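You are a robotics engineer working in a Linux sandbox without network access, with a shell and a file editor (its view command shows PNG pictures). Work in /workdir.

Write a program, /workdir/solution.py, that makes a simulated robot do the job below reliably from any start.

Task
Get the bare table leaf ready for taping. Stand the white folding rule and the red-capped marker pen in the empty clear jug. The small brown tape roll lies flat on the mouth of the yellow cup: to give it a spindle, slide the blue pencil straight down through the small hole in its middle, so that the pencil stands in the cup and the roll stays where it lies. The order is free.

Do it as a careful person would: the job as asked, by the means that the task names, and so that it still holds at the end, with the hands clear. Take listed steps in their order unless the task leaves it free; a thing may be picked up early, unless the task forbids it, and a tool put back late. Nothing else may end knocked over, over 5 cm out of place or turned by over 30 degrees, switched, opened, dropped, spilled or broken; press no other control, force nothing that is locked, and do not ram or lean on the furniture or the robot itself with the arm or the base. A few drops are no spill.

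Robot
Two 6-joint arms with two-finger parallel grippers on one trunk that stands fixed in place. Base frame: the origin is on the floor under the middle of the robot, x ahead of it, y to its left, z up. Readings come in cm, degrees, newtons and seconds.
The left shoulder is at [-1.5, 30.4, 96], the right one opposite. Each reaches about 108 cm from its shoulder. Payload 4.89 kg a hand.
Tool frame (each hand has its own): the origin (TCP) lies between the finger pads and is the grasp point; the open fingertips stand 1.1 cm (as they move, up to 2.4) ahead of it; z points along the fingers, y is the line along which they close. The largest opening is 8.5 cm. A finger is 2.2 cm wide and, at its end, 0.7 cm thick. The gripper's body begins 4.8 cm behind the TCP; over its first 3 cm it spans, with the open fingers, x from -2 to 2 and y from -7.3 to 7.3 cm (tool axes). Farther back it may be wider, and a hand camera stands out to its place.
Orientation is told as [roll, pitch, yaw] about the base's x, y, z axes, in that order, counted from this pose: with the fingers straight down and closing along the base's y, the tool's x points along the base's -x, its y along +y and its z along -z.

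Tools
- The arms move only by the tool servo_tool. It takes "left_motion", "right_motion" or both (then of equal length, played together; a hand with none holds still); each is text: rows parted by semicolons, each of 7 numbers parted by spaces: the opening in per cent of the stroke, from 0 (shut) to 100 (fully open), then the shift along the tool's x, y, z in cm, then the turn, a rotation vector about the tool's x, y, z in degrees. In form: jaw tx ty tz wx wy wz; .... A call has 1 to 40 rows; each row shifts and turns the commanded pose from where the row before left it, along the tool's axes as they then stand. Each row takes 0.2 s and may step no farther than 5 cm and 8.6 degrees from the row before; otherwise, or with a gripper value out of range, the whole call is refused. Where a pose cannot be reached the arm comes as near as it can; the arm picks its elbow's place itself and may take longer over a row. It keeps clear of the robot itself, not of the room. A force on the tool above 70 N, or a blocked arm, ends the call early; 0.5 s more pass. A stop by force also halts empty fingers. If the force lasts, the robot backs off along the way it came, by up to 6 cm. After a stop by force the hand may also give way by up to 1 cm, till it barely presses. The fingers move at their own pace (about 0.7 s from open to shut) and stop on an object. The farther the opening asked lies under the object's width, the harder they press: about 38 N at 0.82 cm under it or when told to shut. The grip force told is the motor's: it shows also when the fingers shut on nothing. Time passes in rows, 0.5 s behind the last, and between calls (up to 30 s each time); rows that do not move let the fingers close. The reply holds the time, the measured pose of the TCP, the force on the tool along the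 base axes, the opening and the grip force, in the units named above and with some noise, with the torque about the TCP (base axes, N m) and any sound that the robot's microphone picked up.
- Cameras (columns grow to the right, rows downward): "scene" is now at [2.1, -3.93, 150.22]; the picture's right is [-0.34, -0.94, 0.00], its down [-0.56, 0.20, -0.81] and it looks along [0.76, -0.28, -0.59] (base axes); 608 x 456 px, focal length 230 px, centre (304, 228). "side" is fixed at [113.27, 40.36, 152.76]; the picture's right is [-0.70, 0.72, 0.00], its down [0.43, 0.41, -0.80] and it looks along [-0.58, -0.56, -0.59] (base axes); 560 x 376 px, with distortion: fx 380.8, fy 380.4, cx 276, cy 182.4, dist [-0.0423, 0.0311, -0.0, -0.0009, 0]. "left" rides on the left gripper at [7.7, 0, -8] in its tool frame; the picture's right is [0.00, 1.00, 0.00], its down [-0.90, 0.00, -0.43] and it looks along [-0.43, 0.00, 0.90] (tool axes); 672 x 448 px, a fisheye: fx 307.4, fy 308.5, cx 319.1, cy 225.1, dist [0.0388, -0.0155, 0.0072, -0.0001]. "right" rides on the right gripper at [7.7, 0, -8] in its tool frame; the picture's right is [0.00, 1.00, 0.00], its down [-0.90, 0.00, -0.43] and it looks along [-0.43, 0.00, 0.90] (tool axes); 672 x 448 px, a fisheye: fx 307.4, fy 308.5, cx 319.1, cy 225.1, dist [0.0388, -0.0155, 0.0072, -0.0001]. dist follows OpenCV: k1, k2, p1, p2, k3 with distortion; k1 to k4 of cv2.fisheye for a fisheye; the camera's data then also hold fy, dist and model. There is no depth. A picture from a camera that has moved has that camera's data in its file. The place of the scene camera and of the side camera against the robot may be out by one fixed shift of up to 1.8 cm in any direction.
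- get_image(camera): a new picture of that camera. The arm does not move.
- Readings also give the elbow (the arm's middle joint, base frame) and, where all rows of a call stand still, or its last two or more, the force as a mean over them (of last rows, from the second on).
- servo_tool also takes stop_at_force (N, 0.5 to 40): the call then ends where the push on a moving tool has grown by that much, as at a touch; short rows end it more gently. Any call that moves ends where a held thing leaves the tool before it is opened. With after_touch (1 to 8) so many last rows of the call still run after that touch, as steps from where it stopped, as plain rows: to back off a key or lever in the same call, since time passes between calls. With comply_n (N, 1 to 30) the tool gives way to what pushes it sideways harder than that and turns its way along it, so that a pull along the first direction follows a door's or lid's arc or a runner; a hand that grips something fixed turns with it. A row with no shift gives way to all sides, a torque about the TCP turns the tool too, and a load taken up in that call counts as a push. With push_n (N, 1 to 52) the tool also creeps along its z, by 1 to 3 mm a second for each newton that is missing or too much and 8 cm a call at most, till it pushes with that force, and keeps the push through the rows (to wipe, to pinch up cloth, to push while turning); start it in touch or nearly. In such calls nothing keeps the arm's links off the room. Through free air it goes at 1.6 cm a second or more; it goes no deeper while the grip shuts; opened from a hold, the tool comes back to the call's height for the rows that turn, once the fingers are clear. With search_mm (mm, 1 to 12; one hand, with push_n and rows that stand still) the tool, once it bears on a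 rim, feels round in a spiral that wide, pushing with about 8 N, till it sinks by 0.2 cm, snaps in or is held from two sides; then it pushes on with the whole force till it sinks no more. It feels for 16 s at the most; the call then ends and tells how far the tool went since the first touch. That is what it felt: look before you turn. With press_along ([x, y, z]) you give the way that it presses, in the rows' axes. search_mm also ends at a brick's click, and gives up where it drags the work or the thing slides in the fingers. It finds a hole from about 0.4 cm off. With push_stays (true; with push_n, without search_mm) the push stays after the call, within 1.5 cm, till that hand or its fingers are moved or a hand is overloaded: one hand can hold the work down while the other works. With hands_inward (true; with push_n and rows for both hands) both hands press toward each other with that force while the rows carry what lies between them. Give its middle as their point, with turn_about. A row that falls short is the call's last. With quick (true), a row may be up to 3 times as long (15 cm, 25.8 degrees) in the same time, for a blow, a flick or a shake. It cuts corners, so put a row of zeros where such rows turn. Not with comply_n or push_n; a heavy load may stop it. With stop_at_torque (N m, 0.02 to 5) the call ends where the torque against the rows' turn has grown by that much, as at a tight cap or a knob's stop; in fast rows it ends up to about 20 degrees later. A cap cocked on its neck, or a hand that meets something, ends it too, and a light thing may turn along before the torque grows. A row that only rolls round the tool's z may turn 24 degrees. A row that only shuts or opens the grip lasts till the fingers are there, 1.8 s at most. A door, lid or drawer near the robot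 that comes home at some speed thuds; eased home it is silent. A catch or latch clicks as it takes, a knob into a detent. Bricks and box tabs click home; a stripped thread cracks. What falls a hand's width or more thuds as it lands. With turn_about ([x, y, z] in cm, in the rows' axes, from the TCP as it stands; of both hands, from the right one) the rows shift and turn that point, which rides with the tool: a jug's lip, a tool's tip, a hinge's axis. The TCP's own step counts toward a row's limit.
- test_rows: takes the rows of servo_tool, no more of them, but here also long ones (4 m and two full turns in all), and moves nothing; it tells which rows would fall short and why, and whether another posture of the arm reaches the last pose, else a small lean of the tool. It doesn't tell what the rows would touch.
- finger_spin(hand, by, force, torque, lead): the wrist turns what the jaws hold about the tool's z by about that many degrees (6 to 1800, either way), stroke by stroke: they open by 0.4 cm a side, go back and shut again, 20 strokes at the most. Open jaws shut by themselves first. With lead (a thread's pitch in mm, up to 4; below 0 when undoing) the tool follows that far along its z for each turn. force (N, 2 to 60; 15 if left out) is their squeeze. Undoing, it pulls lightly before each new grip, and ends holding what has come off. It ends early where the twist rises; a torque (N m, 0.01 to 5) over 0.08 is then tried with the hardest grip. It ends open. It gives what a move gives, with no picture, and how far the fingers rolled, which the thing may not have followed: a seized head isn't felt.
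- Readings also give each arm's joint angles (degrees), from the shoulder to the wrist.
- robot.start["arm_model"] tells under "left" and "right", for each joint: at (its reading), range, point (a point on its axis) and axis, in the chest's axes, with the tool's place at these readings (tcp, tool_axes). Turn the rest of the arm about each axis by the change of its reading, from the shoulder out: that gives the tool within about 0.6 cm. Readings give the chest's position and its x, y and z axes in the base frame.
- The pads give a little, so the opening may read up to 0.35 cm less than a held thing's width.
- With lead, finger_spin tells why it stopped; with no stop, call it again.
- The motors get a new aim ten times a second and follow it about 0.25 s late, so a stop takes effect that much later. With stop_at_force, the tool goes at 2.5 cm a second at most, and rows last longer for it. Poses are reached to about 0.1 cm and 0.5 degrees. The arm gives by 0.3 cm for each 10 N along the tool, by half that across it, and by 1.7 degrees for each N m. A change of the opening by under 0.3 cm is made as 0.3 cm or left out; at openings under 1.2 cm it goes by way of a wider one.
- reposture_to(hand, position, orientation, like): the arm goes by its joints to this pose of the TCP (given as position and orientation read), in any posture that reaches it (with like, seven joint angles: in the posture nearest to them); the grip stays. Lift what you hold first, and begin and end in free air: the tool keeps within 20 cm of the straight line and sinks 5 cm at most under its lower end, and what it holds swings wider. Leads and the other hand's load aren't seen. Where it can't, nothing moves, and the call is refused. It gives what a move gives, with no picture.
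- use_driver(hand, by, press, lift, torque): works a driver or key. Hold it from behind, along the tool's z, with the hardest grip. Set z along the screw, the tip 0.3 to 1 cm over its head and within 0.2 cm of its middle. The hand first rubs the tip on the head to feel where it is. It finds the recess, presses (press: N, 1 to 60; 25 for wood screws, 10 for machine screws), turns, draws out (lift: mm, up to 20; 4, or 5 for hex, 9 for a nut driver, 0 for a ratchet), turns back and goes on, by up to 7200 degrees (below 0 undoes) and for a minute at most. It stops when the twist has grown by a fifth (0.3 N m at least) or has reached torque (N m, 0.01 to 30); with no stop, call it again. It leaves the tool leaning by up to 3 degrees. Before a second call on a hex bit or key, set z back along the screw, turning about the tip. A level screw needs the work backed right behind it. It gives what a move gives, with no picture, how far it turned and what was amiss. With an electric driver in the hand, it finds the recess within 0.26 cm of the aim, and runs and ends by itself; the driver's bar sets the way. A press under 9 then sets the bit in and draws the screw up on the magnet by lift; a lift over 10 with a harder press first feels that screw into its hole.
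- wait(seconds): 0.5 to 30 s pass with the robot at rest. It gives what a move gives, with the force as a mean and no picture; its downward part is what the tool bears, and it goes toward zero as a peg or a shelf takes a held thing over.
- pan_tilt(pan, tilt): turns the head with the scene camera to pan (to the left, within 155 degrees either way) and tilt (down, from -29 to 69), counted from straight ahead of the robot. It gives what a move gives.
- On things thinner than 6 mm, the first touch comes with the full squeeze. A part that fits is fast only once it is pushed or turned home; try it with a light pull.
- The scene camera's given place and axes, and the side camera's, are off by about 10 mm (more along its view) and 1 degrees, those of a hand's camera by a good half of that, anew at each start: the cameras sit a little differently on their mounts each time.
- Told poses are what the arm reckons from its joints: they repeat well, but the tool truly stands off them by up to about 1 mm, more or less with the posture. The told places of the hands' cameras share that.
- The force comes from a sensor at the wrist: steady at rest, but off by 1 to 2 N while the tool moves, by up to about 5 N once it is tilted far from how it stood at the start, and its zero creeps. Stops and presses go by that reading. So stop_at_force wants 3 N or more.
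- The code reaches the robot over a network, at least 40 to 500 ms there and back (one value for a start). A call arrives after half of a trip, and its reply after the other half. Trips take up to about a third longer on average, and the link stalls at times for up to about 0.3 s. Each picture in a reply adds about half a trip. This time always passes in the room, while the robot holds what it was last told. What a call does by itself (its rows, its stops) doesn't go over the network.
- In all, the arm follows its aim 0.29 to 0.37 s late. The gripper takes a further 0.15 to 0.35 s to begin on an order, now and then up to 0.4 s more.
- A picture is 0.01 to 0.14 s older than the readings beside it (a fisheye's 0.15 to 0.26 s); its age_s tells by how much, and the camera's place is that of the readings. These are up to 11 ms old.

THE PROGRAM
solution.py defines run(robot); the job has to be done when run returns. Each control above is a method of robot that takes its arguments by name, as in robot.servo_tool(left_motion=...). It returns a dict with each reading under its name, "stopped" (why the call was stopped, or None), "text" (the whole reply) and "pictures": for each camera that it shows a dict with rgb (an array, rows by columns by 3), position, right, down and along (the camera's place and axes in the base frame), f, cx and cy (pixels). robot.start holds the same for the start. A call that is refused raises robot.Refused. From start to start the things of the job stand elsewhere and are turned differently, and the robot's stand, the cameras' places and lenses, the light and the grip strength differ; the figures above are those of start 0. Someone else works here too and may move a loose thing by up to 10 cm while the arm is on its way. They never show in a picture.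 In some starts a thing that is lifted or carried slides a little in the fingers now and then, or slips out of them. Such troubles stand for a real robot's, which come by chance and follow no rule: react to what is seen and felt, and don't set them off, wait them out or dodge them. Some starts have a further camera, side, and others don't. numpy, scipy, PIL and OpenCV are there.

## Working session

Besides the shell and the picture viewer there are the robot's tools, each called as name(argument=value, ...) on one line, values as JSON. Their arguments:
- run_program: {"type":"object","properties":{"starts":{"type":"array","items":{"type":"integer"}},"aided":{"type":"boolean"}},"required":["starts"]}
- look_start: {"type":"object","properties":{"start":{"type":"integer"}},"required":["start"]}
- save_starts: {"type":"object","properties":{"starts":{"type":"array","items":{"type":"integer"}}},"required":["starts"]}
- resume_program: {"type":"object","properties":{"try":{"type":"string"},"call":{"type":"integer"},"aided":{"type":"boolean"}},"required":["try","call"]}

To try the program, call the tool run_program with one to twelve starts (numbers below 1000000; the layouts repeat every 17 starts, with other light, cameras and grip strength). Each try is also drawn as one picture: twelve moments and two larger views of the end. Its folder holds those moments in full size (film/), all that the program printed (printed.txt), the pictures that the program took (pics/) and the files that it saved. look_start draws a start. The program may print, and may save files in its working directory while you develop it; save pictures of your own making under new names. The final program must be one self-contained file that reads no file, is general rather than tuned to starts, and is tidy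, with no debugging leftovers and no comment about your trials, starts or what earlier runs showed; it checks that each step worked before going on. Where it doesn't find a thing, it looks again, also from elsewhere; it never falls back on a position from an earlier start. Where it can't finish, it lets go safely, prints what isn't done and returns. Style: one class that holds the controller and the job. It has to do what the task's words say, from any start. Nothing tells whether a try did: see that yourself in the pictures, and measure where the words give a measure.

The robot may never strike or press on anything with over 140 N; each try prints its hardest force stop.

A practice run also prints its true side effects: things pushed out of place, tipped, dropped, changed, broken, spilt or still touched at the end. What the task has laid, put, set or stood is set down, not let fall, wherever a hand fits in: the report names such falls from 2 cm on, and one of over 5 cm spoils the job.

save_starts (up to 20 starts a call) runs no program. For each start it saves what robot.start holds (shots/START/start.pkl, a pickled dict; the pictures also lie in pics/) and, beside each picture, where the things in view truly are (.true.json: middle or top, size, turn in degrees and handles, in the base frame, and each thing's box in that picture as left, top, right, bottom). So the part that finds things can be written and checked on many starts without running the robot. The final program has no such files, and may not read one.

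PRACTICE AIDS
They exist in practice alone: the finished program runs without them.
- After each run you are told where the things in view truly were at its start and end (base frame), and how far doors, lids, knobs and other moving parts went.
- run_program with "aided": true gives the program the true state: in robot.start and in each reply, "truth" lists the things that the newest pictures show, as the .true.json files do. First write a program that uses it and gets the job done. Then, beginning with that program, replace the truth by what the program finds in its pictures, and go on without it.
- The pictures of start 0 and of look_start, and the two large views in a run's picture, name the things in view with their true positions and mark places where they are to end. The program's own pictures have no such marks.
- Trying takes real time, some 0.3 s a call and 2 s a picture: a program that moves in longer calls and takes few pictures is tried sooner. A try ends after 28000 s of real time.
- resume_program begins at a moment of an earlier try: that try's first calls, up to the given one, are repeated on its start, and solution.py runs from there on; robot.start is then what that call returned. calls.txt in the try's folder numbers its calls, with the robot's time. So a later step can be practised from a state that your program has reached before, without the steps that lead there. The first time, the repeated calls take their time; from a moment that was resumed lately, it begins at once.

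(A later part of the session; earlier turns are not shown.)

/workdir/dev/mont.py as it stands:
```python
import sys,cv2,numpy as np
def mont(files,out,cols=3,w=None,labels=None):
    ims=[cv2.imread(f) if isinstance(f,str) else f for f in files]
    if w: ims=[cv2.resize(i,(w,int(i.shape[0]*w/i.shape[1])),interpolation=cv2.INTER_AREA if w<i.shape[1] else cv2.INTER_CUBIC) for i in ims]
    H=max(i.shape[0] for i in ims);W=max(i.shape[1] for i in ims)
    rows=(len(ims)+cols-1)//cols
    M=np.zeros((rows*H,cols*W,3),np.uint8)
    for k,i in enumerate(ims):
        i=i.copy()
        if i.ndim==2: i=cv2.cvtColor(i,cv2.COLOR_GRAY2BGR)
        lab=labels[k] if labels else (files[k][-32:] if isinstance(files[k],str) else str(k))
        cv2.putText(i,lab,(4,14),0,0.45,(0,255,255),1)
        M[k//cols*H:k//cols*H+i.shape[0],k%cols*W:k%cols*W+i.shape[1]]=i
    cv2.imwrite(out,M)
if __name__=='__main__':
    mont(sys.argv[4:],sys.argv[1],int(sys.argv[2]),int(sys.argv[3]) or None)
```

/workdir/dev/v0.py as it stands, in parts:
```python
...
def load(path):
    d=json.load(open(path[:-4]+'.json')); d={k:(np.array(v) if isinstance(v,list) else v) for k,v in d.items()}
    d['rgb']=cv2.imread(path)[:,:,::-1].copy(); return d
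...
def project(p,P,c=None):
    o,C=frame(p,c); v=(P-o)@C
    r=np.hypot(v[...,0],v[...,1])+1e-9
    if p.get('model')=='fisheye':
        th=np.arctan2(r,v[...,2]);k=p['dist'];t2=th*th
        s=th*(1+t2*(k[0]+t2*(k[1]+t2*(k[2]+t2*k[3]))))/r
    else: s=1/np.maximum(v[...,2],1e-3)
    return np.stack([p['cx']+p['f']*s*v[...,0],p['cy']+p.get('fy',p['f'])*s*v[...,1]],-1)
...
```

View /tmp/a.png

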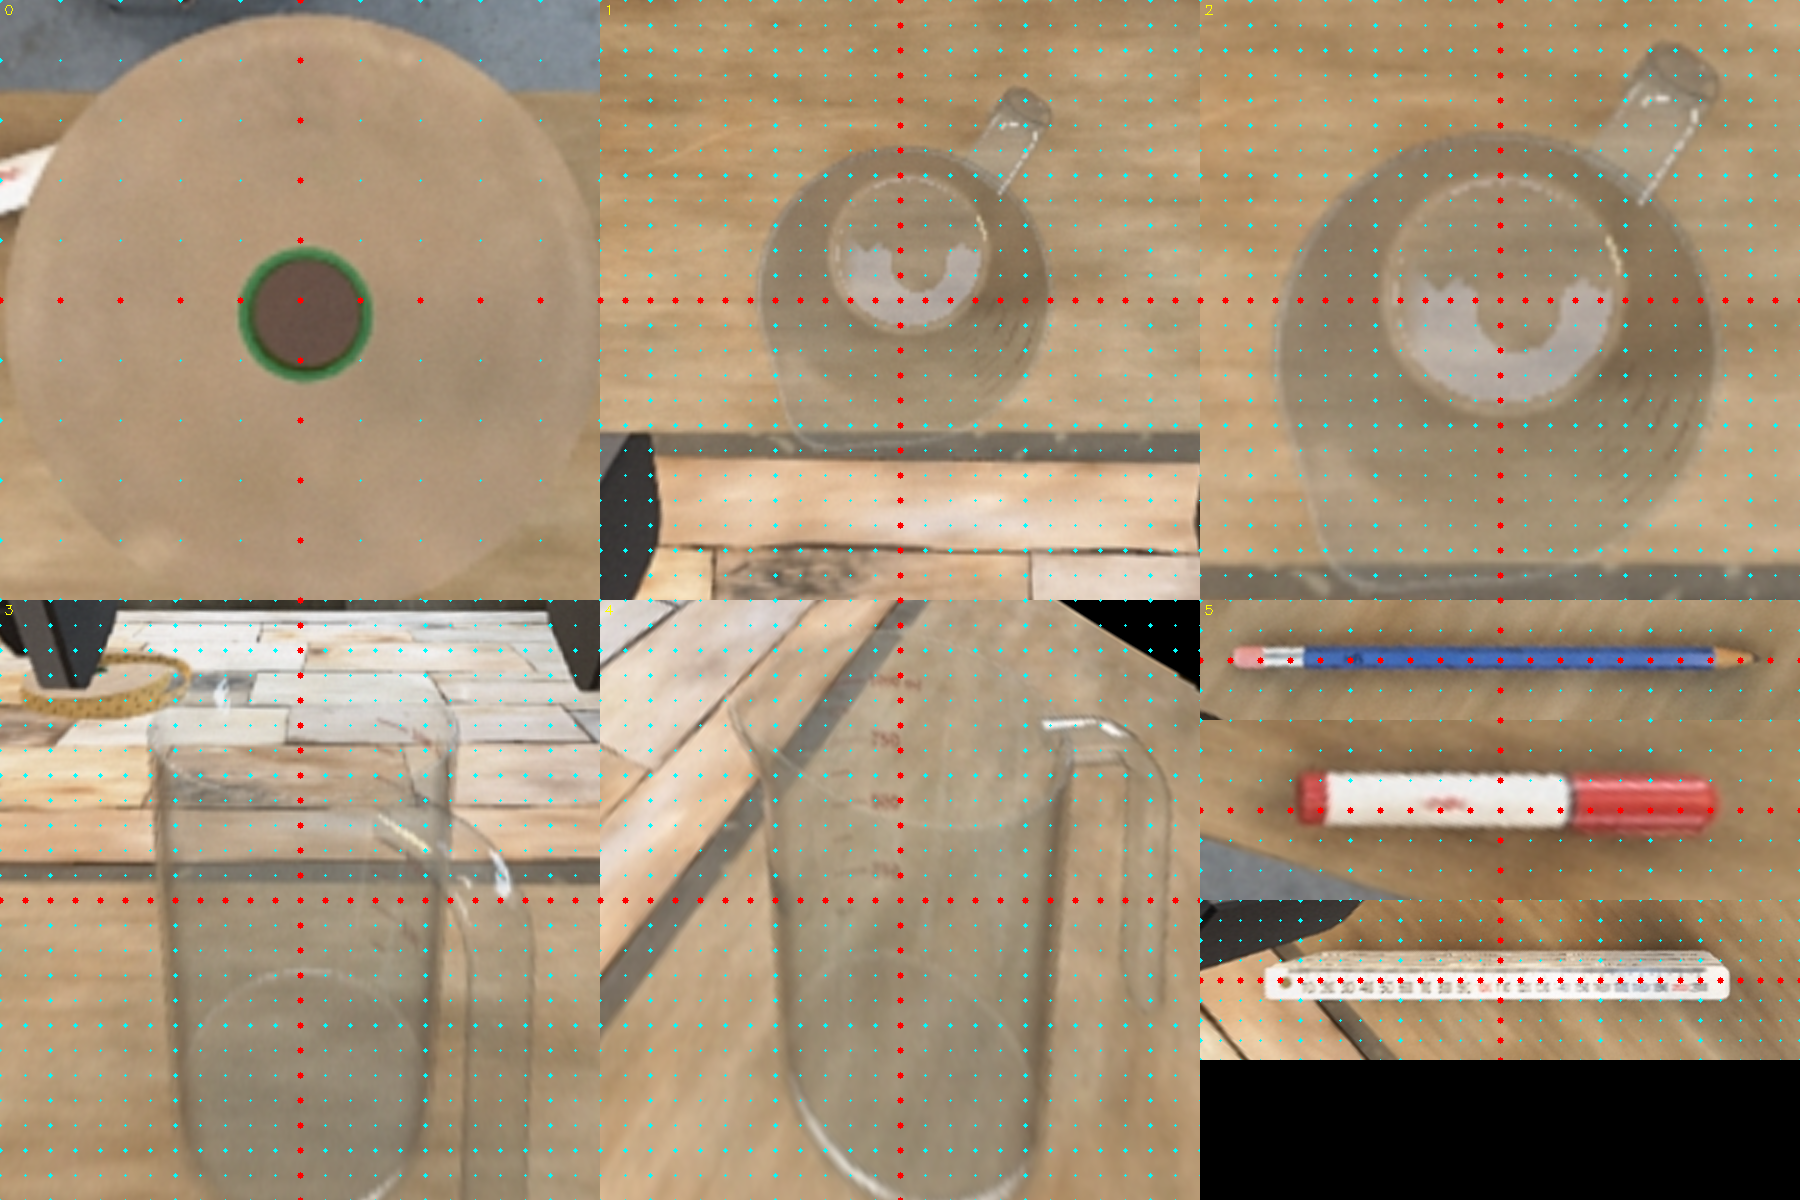

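View /tmp/b.png

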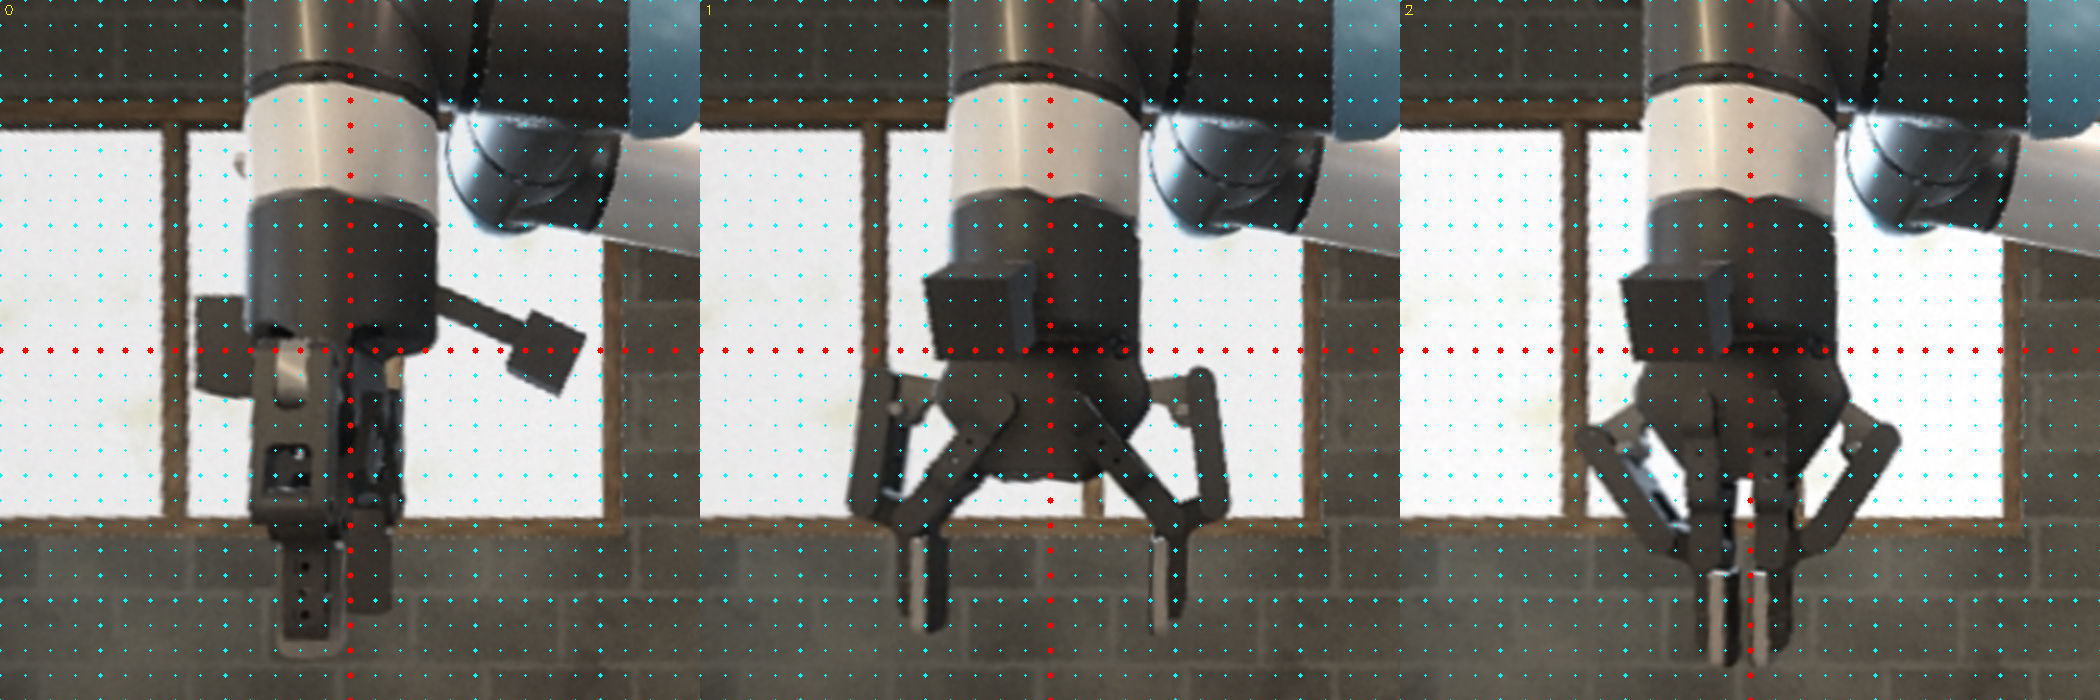

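```bash
cd /workdir; cat > dev/t3.py <<'E'
import sys;sys.path.insert(0,'dev')
from v0 import *
from mont import mont
P='runs/002_start1/pics/';x=np.load('dev/cal1.npy');cl,cr=x[:6],x[6:]
def plane(p,c,o,a,b,ha,hb,res,step=1):
    s=np.arange(-ha,ha,res);t=np.arange(-hb,hb,res)
    S,T=np.meshgrid(s,t)
    uv=project(p,np.array(o)+S[...,None]*np.array(a)+T[...,None]*np.array(b),c).astype(np.float32)
    im=cv2.remap(p['rgb'],uv[...,0],uv[...,1],cv2.INTER_CUBIC)[:,:,::-1].copy()
    for i in np.arange(-int(ha),int(ha)+1,step):
        for j in np.arange(-int(hb),int(hb)+1,step):
            cv2.circle(im,(int(round((i+ha)/res)),int(round((j+hb)/res))),2 if i==0 or j==0 else 1,(0,0,255) if i==0 or j==0 else (255,255,0),-1)
    return im
if __name__=='__main__':
    ex,ey,ez=np.eye(3)
    ims=[plane(load(P+n+'.png'),cl if 'left' in n else cr,[56.6,15.8,100.1],ey,ex,6,6,1/40) for n in '000_left 002_left 007_left 009_left 043_left 000_right 004_right 018_right'.split()]
    mont(ims,'/tmp/a.png',4)
    for n in '007_left 009_left 043_left'.split(): print(open(P+n+'.json').read())
E
python3 dev/t3.py
```

```text
{"position": [48.96, 15.86, 120.04], "right": [-0.0013, 1.0, -0.0024], "down": [0.9016, 0.0021, 0.4325], "along": [0.4325, -0.0016, -0.9016], "f": 307.4, "cx": 319.1, "cy": 225.1, "fy": 308.5, "dist": [0.0388, -0.0155, 0.0072, -0.0001], "model": "fisheye", "age_s": 0.228}
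{"position": [56.57, 15.92, 115.53], "right": [0.005, 1.0, -0.0022], "down": [0.9999, -0.005, 0.0122], "along": [0.0122, -0.0023, -0.9999], "f": 307.4, "cx": 319.1, "cy": 225.1, "fy": 308.5, "dist": [0.0388, -0.0155, 0.0072, -0.0001], "model": "fisheye", "age_s": 0.213}
{"position": [55.17, 7.46, 126.06], "right": [-1.0, -0.0002, 0.0034], "down": [0.0013, 0.9032, 0.4292], "along": [-0.0032, 0.4292, -0.9032], "f": 307.4, "cx": 319.1, "cy": 225.1, "fy": 308.5, "dist": [0.0388, -0.0155, 0.0072, -0.0001], "model": "fisheye", "age_s": 0.223}
```

View /tmp/a.png

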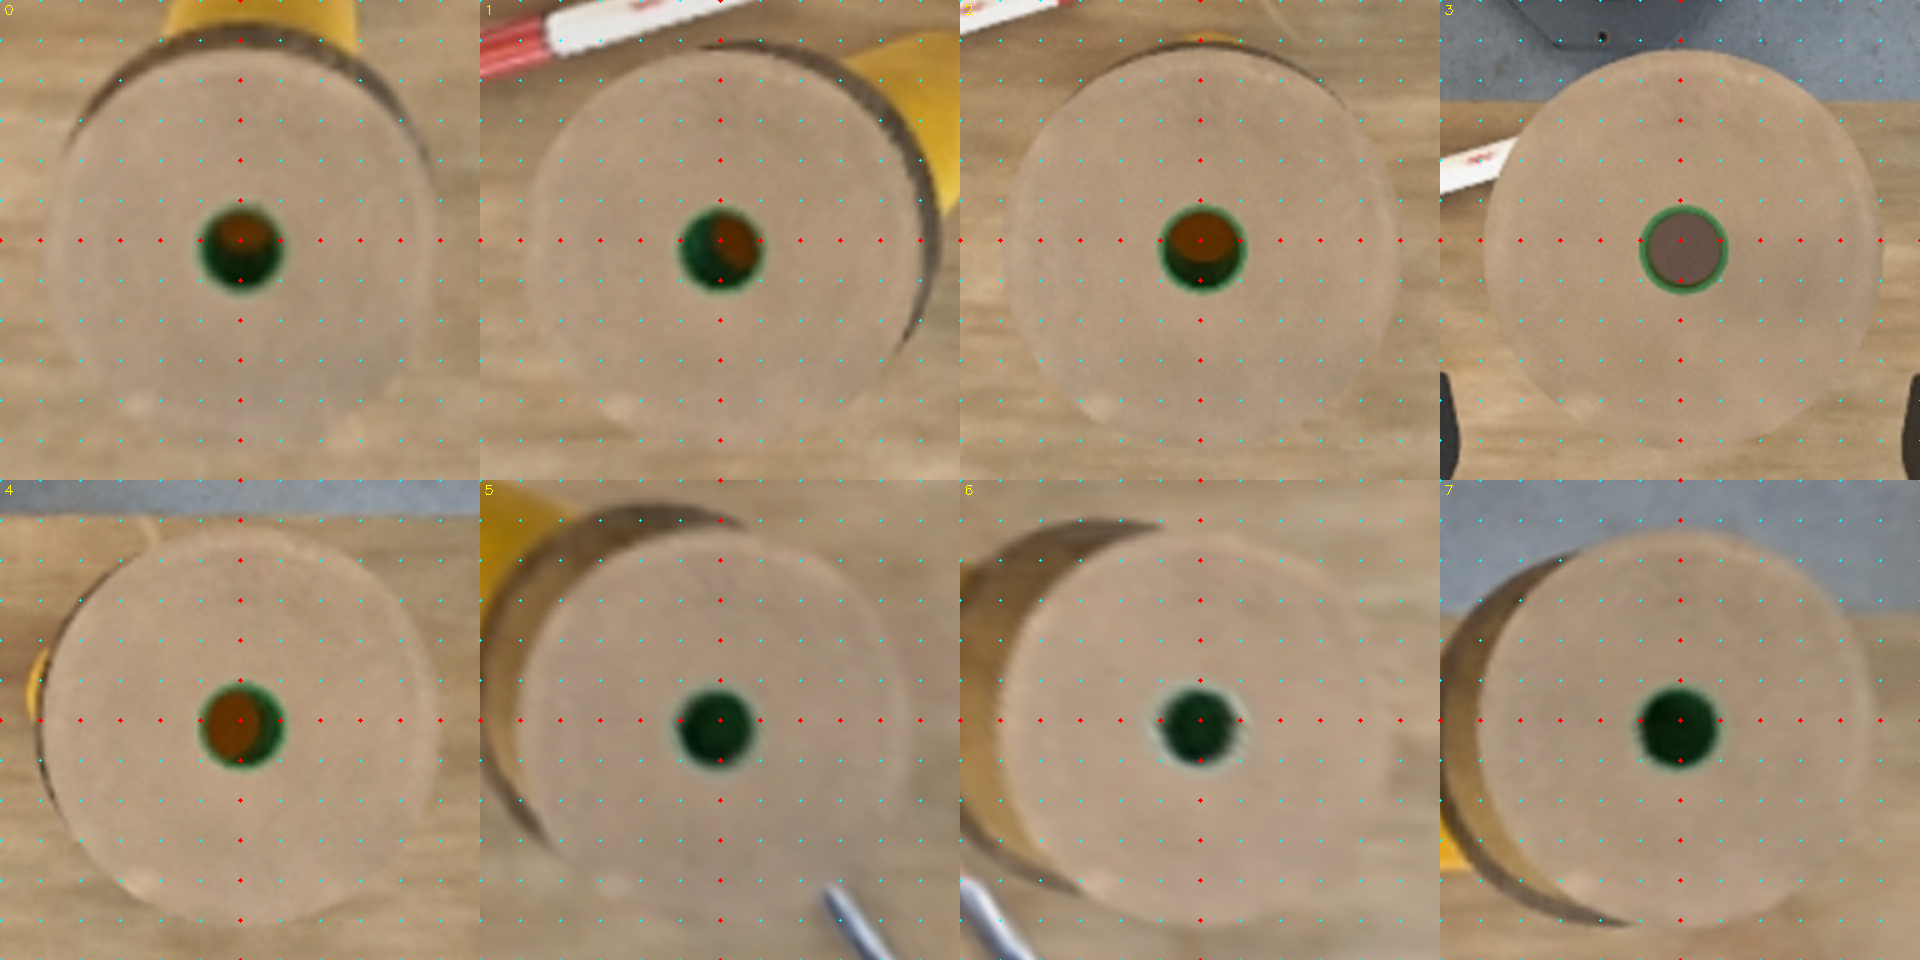

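```bash
cd /workdir; mkdir -p src; cat > src/a_head.py <<'E'
"""Stand the marker and the folding rule in the jug, and slide the pencil through the tape roll.

Lengths are in cm and angles in degrees, in the base frame unless a comment says otherwise.
"""
from types import SimpleNamespace

import cv2
import numpy as np
from scipy.optimize import least_squares
from scipy.spatial.transform import Rotation, Slerp

X, Y, Z = np.eye(3)
FINGERS_DOWN = np.diag([-1.0, 1.0, -1.0])
SIDE = {"left": -1.0, "right": 1.0}
OTHER = {"left": "right", "right": "left"}
STROKE = 8.5
PAD_HALF_WIDTH = 1.1
E
cat > src/b_geom.py <<'E'


def unit(v):
    v = np.asarray(v, float)
    return v / (np.linalg.norm(v, axis=-1, keepdims=True) + 1e-12)


def dot(a, b):
    return np.sum(a * b, axis=-1)


def heading(degrees):
    """Level unit vectors at these bearings."""
    a = np.radians(degrees)
    return np.stack([np.cos(a), np.sin(a), np.zeros_like(a)], -1)


def bearing(v):
    return np.degrees(np.arctan2(v[..., 1], v[..., 0]))


def turn(axis, degrees):
    return Rotation.from_rotvec(unit(axis) * np.asarray(degrees)[..., None], degrees=True).as_matrix()


def tool_axes(roll, pitch, yaw):
    return Rotation.from_euler("xyz", [roll, pitch, yaw], degrees=True).as_matrix() @ FINGERS_DOWN


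def fingertip(opening):
    """How far the fingertips stand ahead of the TCP; they swing forward as they shut."""
    return np.sqrt(5.7 ** 2 - (opening / 2 - 0.5) ** 2) - 3.25


def balls_along(a, b, radius, count):
    """A row of balls (x, y, z, radius) from a to b."""
    t = np.linspace(0, 1, count)[:, None]
    centres = np.asarray(a)[..., None, :] * (1 - t) + np.asarray(b)[..., None, :] * t
    return np.concatenate([centres, np.full(centres.shape[:-1] + (1,), radius)], -1)


def hand_balls(opening):
    """The gripper as balls in the tool frame; the first eight are the ends of the fingers."""
    tip, half = fingertip(opening), opening / 2
    quarter = [(0.7, half + 0.4, tip - 0.4, 0.45), (0.7, half + 0.4, tip - 1.5, 0.45),
               (0.5, half + 0.6, tip - 2.9, 0.7), (1.0, half + 1.0, tip - 4.9, 1.05),
               (1.0, half + 2.2, tip - 5.1, 1.05), (1.0, half / 2 + 3.8, tip - 7.2, 1.1),
               (1.0, 5.4, tip - 9.2, 1.2), (0.0, 1.6, -6.8, 2.1)]
    balls = [(i * x, j * y, z, r) for x, y, z, r in quarter for i in (-1, 1) for j in (-1, 1)]
    balls += [(-5.0, y, z, 1.4) for y in (-1.0, 1.0) for z in (-9.2, -11.2)]
    balls += [(0, 0, -11.5, 4.0), (0, 0, -15.0, 4.2), (8.2, 0, -9.8, 2.3), (5.3, 0, -11.3, 1.1)]
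    return np.array(balls)


def placed(balls, position, axes):
    """Balls of the tool frame, carried to these poses."""
    centres = np.einsum("...ab,nb->...na", axes, balls[:, :3]) + position[..., None, :]
    return np.concatenate([centres, np.broadcast_to(balls[:, 3:], centres.shape[:-1] + (1,))], -1)
E
cat > src/c_motion.py <<'E'

    # ------------------------------------------------------------------ arms

    def read_arm(self, hand):
        """Link lengths and joint limits of one arm, from the robot's own model."""
        model = self.robot.start["arm_model"][hand]
        chest = np.array(self.robot.start["chest position"])
        point, axis = np.array(model["point"]) + chest, np.array(model["axis"])
        across = lambda v: np.linalg.norm(np.cross(v, axis[1]))
        wrist = point[5] + axis[5] * dot(point[6] - point[5], axis[5])
        limits = np.delete(np.array(model["range"], float), 2, 0) + [2.5, -2.5]
        limits[2, 0] = 20.0                  # short of a stretched elbow
        limits[4] = [18.0, 162.0]            # short of a wrist whose axes line up
        return SimpleNamespace(
            base=point[0], upper=across(point[3] - point[1]), fore=across(point[4] - point[3]),
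            offset=dot(point[5] - point[0], axis[1]), neck=np.linalg.norm(wrist - point[5]),
            tool=np.linalg.norm(model["tcp"] + chest - wrist), limits=limits)

    def forward(self, hand, joints):
        """TCP, tool axes and the balls of the arm's links at these joint angles."""
        arm, s = self.arms[hand], SIDE[hand]
        q = np.moveaxis(np.radians(joints), -1, 0)[..., None]
        ahead = np.cos(q[0]) * X + s * np.sin(q[0]) * Y
        across = np.cross(Z, ahead)
        elbow = arm.base + arm.upper * (np.sin(q[1]) * ahead + np.cos(q[1]) * Z)
        knuckle = elbow + arm.fore * (np.sin(q[1] + q[2]) * ahead + np.cos(q[1] + q[2]) * Z)
        pitch = q[1] + q[2] - q[3]
        neck = np.cos(pitch) * ahead - np.sin(pitch) * Z
        out = arm.offset * across
        wrist = knuckle + out + arm.neck * neck
        z = np.sin(q[4]) * np.cross(across, neck) + s * np.cos(q[4]) * across
        x = -np.cos(q[5]) * neck - s * np.sin(q[5]) * np.cross(z, neck)
        links = np.concatenate([
            balls_along((arm.base + elbow) / 2 + out, elbow + out, 7.0, 3),
            balls_along(elbow, knuckle, 5.8, 8),
            balls_along(knuckle - 0.15 * out, knuckle + 0.5 * out, 5.4, 2),
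            balls_along(knuckle + out - 2 * neck, wrist - 3 * neck, 5.4, 3),
            balls_along(wrist - 2.5 * z, wrist + 5 * z, 5.2, 3)], -2)
        return wrist + arm.tool * z, np.stack([x, np.cross(z, x), z], -1), links

    def inverse(self, hand, position, axes):
        """Joint angles (elbow up) for these poses; NaN where the arm cannot take one."""
        arm, s = self.arms[hand], SIDE[hand]
        x, z = axes[..., 0], axes[..., 2]
        wrist = position - arm.tool * z - arm.base
        with np.errstate(invalid="ignore"):
            swing = bearing(wrist) - np.degrees(np.arcsin(arm.offset / np.hypot(wrist[..., 0], wrist[..., 1])))
            ahead = heading(swing)
            across = np.cross(Z, ahead)
            neck = unit(np.cross(z, across))
            knuckle = wrist - arm.neck * neck
            far, high = dot(knuckle, ahead), knuckle[..., 2]
            bend = np.arccos((far ** 2 + high ** 2 - arm.upper ** 2 - arm.fore ** 2) / (2 * arm.upper * arm.fore))
            lift = np.arctan2(far, high) - np.arctan2(arm.fore * np.sin(bend), arm.upper + arm.fore * np.cos(bend))
            pitch = np.arctan2(-neck[..., 2], dot(neck, ahead))
            joints = np.degrees(np.stack([
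                s * np.radians(swing), lift, bend, lift + bend - pitch, np.arccos(s * dot(z, across)),
                np.arctan2(-s * dot(x, np.cross(z, neck)), -dot(x, neck))], -1))
            allowed = np.all((joints >= arm.limits[:, 0]) & (joints <= arm.limits[:, 1]), -1)
        return np.where(allowed[..., None], joints, np.nan)

    def pose(self, hand):
        return np.array(self.state[hand + "_position"]), tool_axes(*self.state[hand + "_orientation"])

    def joints(self, hand):
        return np.delete(np.array(self.state[hand + "_joint angles"], float), 2)

    def opening(self, hand):
        return self.state[hand + "_gripper_width"]

    def body(self, hand, joints, opening):
        """All balls of a hand and its arm."""
        position, axes, links = self.forward(hand, joints)
        return np.concatenate([placed(hand_balls(opening), position, axes), links], -2)
E
cat > dev/t4.py <<'E'
import pickle,numpy as np
src=open('src/a_head.py').read()+open('src/b_geom.py').read()+'\nclass J:\n'+open('src/c_motion.py').read()
exec(src)
log=pickle.load(open('runs/002_start1/log.pkl','rb'))
j=J();j.robot=SimpleNamespace(start=pickle.load(open('shots/1/start.pkl','rb')))
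j.arms={h:j.read_arm(h) for h in SIDE};print(j.arms)
np.set_printoptions(precision=2,suppress=True,linewidth=200)
for tag,c,r,st in log:
    j.state=st
    for h in [c]:
        p,R=j.pose(h);q=j.joints(h);P,A,L=j.forward(h,q)
        print(tag,h,P-p,Rotation.from_matrix(A.T@R).as_rotvec(degrees=True),j.inverse(h,p,R)-q)
print(fingertip(np.array([0,0.75,2.5,4,8.5])))
E
python3 dev/t4.py
```

```text
{'left': namespace(base=array([ 5.99, 42.01, 96.01]), upper=np.float64(42.4996332455269), fore=np.float64(39.196207817984444), offset=np.float64(-13.404755999999999), neck=np.float64(9.997405301511193), tool=np.float64(24.203035595650633), limits=array([[-167.5,  167.5],
       [ -92.5,  109.5],
       [  20. ,  161.5],
       [ -63.5,  270.5],
       [  18. ,  162. ],
       [-172.5,  172.5]])), 'right': namespace(base=array([  5.99, -41.99,  96.01]), upper=np.float64(42.49608855802184), fore=np.float64(39.20094909375057), offset=np.float64(13.398151000000006), neck=np.float64(9.998766921262035), tool=np.float64(24.210017197101408), limits=array([[-167.5,  167.5],
       [ -92.5,  109.5],
       [  20. ,  161.5],
       [ -63.5,  270.5],
       [  18. ,  162. ],
       [-172.5,  172.5]]))}
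l0 left [-0.01  0.01  0.06] [ 0.    0.01 -0.  ] [ 0.01 -0.    0.09  0.09  0.    0.01]
r0 right [ 0.   -0.03  0.06] [0.   0.01 0.  ] [ 0.04 -0.01  0.1   0.09  0.    0.04]
cup1 left [-0.01  0.06 -0.01] [-0.    0.02  0.1 ] [ 0.06  0.06 -0.08 -0.05 -0.   -0.04]
cup2 left [ 0.01 -0.    0.04] [ 0.01 -0.   -0.03] [-0.   -0.01  0.08  0.07 -0.01  0.02]
pen1 left [ 0.03  0.01 -0.  ] [ 0.05  0.   -0.1 ] [-0.01 -0.04  0.05  0.   -0.04  0.09]
pen2 left [-0.04 -0.04  0.07] [ 0.    0.05 -0.01] [-0.02  0.12 -0.12 -0.05  0.01 -0.01]
jug1 right [ 0.03 -0.02  0.03] [-0.02  0.02 -0.  ] [ 0.01 -0.03  0.1   0.04 -0.02  0.01]
jug2 right [-0.03 -0.    0.03] [-0.04 -0.02  0.  ] [nan nan nan nan nan nan]
jug3 right [ 0.02  0.05 -0.02] [0.07 0.06 0.  ] [-0.02 -0.01 -0.04 -0.12  0.06 -0.02]
jug4 right [ 0.02 -0.04 -0.03] [-0.07 -0.05 -0.08] [ 0.03 -0.03  0.02  0.05 -0.05 -0.06]
rule1 right [-0.02 -0.02 -0.04] [-0.04 -0.05 -0.  ] [ 0.01 -0.   -0.05 -0.02 -0.05  0.01]
rule2 right [0.02 0.04 0.05] [0.01 0.04 0.02] [-0.03  0.01  0.04  0.03  0.02 -0.01]
hand1 right [ 0.01  0.   -0.01] [ 0.01 -0.    0.01] [-0.   -0.02 -0.   -0.01  0.01  0.02]
hand2 right [-0.03  0.03  0.06] [0.01 0.03 0.11] [-0.03  0.07 -0.02 -0.11  0.02 -0.04]
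hand3 right [-0.02  0.03  0.05] [0.01 0.03 0.11] [-0.03  0.05 -0.02 -0.12  0.02 -0.05]
closed left [ 0.03 -0.    0.01] [ 0.02 -0.05  0.  ] [ 0.03 -0.04  0.06  0.02  0.05  0.03]
[2.43 2.45 2.4  2.25 1.04]
```

```bash
cd /workdir; cat >> src/a_head.py <<'E'

# The things, as measured. Heights count from the table top.
RODS = {
    "marker": SimpleNamespace(length=13.5, width=1.8, height=1.8, overhang=1.6, opening=4.0, tilts=(50, 45, 55, 40)),
    "rule": SimpleNamespace(length=23.5, width=1.7, height=3.4, overhang=3.5, opening=5.0, tilts=(40, 45, 35, 50, 28)),
    "pencil": SimpleNamespace(length=17.2, width=0.75, height=0.75, overhang=1.1, opening=2.8, tilts=(55, 50, 45, 40)),
}
JUG = SimpleNamespace(foot=4.75, rim=5.75, height=14.5, floor=0.7, handle=9.9)
CUP = SimpleNamespace(radius=3.4, floor=0.7)
ROLL = SimpleNamespace(radius=4.9, bottom=16.5, top=18.1, core=1.1, hole=0.9)
E
cat >> src/b_geom.py <<'E'


def ball_gaps(balls, others):
    """For each ball, its gap to the nearest of the others."""
    a, b = balls[..., :3].astype(np.float32), others[:, :3].astype(np.float32)
    squared = dot(a, a)[..., None] + dot(b, b) - 2 * a @ b.T
    return (np.sqrt(np.maximum(squared, 0)) - others[:, 3].astype(np.float32)).min(-1) - balls[..., 3]


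class Setback(Exception):
    """A step did not come out as planned; the job looks again and retries."""
E
cat > src/d_route.py <<'E'

    # ------------------------------------------------------------------ keeping clear

    def thing_gaps(self, balls, without=()):
        """For each ball, its gap to the nearest thing on the table."""
        height = balls[..., 2] - self.top
        gap = np.full(height.shape, 99.0)
        for name, thing in self.things.items():
            if name in without:
                continue
            out = np.hypot(balls[..., 0] - thing.at[0], balls[..., 1] - thing.at[1])
            if name == "cup":
                side = np.hypot(np.maximum(out - CUP.radius, 0), np.maximum(height - ROLL.bottom, 0))
                roll = np.hypot(np.maximum(out - ROLL.radius, 0), height - np.clip(height, ROLL.bottom, ROLL.top))
                gap = np.minimum(gap, np.minimum(side, roll) - balls[..., 3])
            elif name == "jug":
                level = np.clip(height, 0, JUG.height)
                wall = JUG.foot + (JUG.rim - JUG.foot) * level / JUG.height
                gap = np.minimum(gap, np.hypot(out - wall, height - level) - 0.15 - balls[..., 3])
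                gap = np.minimum(gap, ball_gaps(balls, self.handle_balls(thing)))
            else:
                gap = np.minimum(gap, ball_gaps(balls, self.rod_balls(name, thing.at, thing.along)))
        return gap

    @staticmethod
    def handle_balls(jug):
        """The jug's handle, or a ring for all the places where it may be."""
        ways = heading(np.arange(0, 360, 15.0) if jug.handle is None else jug.handle + np.array([-6.0, 6.0]))
        bend = jug.at + JUG.handle * ways + 11.5 * Z
        return np.concatenate([balls_along(bend, bend - 8 * Z, 1.3, 4),
                               balls_along(bend - 3 * ways + Z, bend - 1.5 * ways + Z, 1.2, 2)], 1).reshape(-1, 4)

    @staticmethod
    def rod_balls(name, middle, along):
        rod = RODS[name]
        radius = max(rod.width, rod.height) / 2
        half = along * (rod.length / 2 - 0.6 * radius)
        return balls_along(middle - half, middle + half, radius, 13)

    def room(self, hand, joints, opening, load=None, without=(), at_table=False):
        """The least gap that the arm and its load leave at each of these postures; -99 where there is none.

        With at_table, the ends of the fingers and the load are allowed down to the table.
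        """
        valid = ~np.isnan(joints).any(-1)
        least = np.full(valid.shape, -99.0)
        if valid.any():
            position, axes, links = self.forward(hand, joints[valid])
            balls = np.concatenate([placed(hand_balls(opening), position, axes), links], -2)
            table = (balls[..., 2] - balls[..., 3] - self.top)[:, 12 if at_table else 0:].min(-1)
            if load is not None:
                carried = placed(load, position, axes)
                balls = np.concatenate([balls, carried], -2)
                if not at_table:
                    table = np.minimum(table, (carried[..., 2] - carried[..., 3] - self.top).min(-1))
            other = OTHER[hand]
            arm = ball_gaps(balls, self.body(other, self.joints(other), self.opening(other))).min(-1) - 2.5
            least[valid] = np.minimum(np.minimum(table, arm), self.thing_gaps(balls, without).min(-1))
        return least

    def route(self, hand, start, goal, opening, load=None, without=()):
        """A clear way between two postures, as low and direct as may be: TCP positions and axes, or None."""
        ends = np.array([start, goal])
        (a, b), _, _ = self.forward(hand, ends)
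        wanted = min(2.0, self.room(hand, ends, opening, load, without).min() - 0.2)
        t = np.linspace(0, 1, 61)
        high = max(a[2], b[2])
        ways = [((a + b) / 2, (a + b) / 2, 0.5)]
        for lift in (0, 4, 8, 13, 19, 26):
            for pull in (0, 0.2, 0.45):
                c, d = (np.append(p[:2] + pull * (self.home(hand)[:2] - p[:2]), high + lift) for p in (a, b))
                ways.append((c, d, 0.2))
        for c, d, part in ways:
            knots = [0, part - 1e-6, 1 - part, 1]
            position = np.stack([np.interp(t, knots, [a[k], c[k], d[k], b[k]]) for k in range(3)], -1)
            for first, last in ((0, 1), (0.2, 0.8), (0.1, 0.45), (0.55, 0.9)):
                share = np.clip((t - first) / (last - first), 0, 1)[:, None]
                axes = self.forward(hand, start + share * (goal - start))[1]
                joints = self.inverse(hand, position[1:], axes[1:])
                smooth = np.all(np.abs(np.diff(np.vstack([start, joints]), axis=0)) < 25)
                if smooth and self.room(hand, joints, opening, load, without).min() >= wanted:
                    return position, axes
        return None

    @staticmethod
    def home(hand):
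        return np.array([48.0, -46.0 * SIDE[hand], 122.0])

    # ------------------------------------------------------------------ moving

    def servo(self, hand, rows, **options):
        text = "; ".join(" ".join(f"{v:.4f}" for v in [100 * self.jaws[hand] / STROKE, *row]) for row in rows)
        self.state = self.robot.servo_tool(**{hand + "_motion": text}, **options)
        return self.state["stopped"]

    def follow(self, hand, positions, axes, pace=3.5, **options):
        """Run through these poses at pace cm (or twice as many degrees) a row; tells why it stopped, if it did."""
        here, facing = self.pose(hand)
        positions = np.vstack([here, positions])
        turns = Rotation.from_matrix(np.concatenate([facing[None], np.reshape(axes, (-1, 3, 3))]))
        steps = np.maximum(np.linalg.norm(np.diff(positions, axis=0), axis=1),
                           np.degrees((turns[:-1].inv() * turns[1:]).magnitude()) / 2)
        gone = np.concatenate([[0], np.cumsum(steps + 1e-6)])
        count = int(np.ceil(gone[-1] / pace))
        marks = np.cumsum(np.concatenate([[0, 0.4], np.ones(count), [0.4]]) if count > 2 else [0] + [1] * count)
        marks = np.minimum(marks / marks[-1] * gone[-1], gone[-1])[1:]
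        aims = zip(np.stack([np.interp(marks, gone, positions[:, k]) for k in range(3)], -1),
                   Slerp(gone, turns)(marks).as_matrix())
        aims = list(aims)
        for first in range(0, len(aims), 40):
            here, facing = self.pose(hand)
            rows = []
            for position, new in aims[first:first + 40]:
                rows.append([*facing.T @ (position - here), *Rotation.from_matrix(facing.T @ new).as_rotvec(degrees=True)])
                here, facing = position, new
            stopped = self.servo(hand, rows, **options)
            if stopped:
                return stopped
            if np.linalg.norm(self.pose(hand)[0] - here) > 1.0:
                return "fell short"
        return None

    def glide(self, hand, position, axes, pace=2.0):
        """Go straight to a pose."""
        stopped = self.follow(hand, position, axes, pace)
        if stopped:
            raise Setback(f"the {hand} hand stopped: {stopped}")

    def travel(self, hand, position, axes, load=None, without=(), pace=3.5):
        """Go to a pose by a clear way."""
        goal = self.inverse(hand, position, axes)
        opening = max(self.opening(hand), self.jaws[hand])
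        way = None if np.isnan(goal).any() else self.route(hand, self.joints(hand), goal, opening, load, without)
        if way is None:
            raise Setback(f"no clear way for the {hand} hand")
        self.glide(hand, way[0][1:], way[1][1:], pace)

    def set_jaws(self, hand, opening):
        self.jaws[hand] = opening
        self.servo(hand, np.zeros((6, 6)))
E
cat > dev/survey_job.py <<'E'

    def __init__(self, robot):
        self.robot, self.state = robot, robot.start
        self.arms = {hand: self.read_arm(hand) for hand in SIDE}
        self.jaws = {hand: STROKE for hand in SIDE}
        self.things = {}
        self.top = 82.0

import pickle
def run(robot):
    j=Job(robot); log=[]
    T={t['name']:t for t in robot.start['truth']}
    def snap(c,tag):
        r=robot.get_image(camera=c); T.update({t['name']:t for t in r['truth']})
        log.append(dict(tag=tag,cam=c,pic=r['pictures'][c],pose=j.pose(c) if c in SIDE else None,truth=r['truth'],opening=j.opening(c) if c in SIDE else 0))
    for h in SIDE: j.travel(h,j.home(h),FINGERS_DOWN)
    for h in SIDE:
        m=-SIDE[h]
        for k,(p,o) in enumerate([((64,46,118),(0,0,0)),((66,40,112),(0,0,-85)),((68,24,112),(25,0,0)),((64,12,118),(0,0,0)),((64,22,112),(0,0,85)),((54,30,112),(0,-25,0))]):
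            j.travel(h,np.array([p[0],m*p[1],p[2]]),tool_axes(m*o[0],o[1],m*o[2]))
            print(h,k,j.joints(h)); snap(h,'survey')
        j.travel(h,j.home(h),FINGERS_DOWN); snap(h,'home')
    snap('scene','scene')
    j.top=92
    for name,h,z in (('measuring jug','right',110),('wetting cup','left',110),('pencil','left',106),('marker pen','right',106),('folding rule','right',106)):
        c=T[name]['centre']
        try:
            j.travel(h,np.array([min(c[0],76),c[1],z]),FINGERS_DOWN); snap(h,name)
            j.travel(h,j.home(h),FINGERS_DOWN)
        except Setback as e: print(name,e)
    pickle.dump(log,open('log.pkl','wb'))
E
(cat src/a_head.py src/b_geom.py; printf '\n\nclass Job:\n'; cat src/c_motion.py src/d_route.py dev/survey_job.py) > solution.py; python3 -c "import solution"
```

```text
(no output)
```

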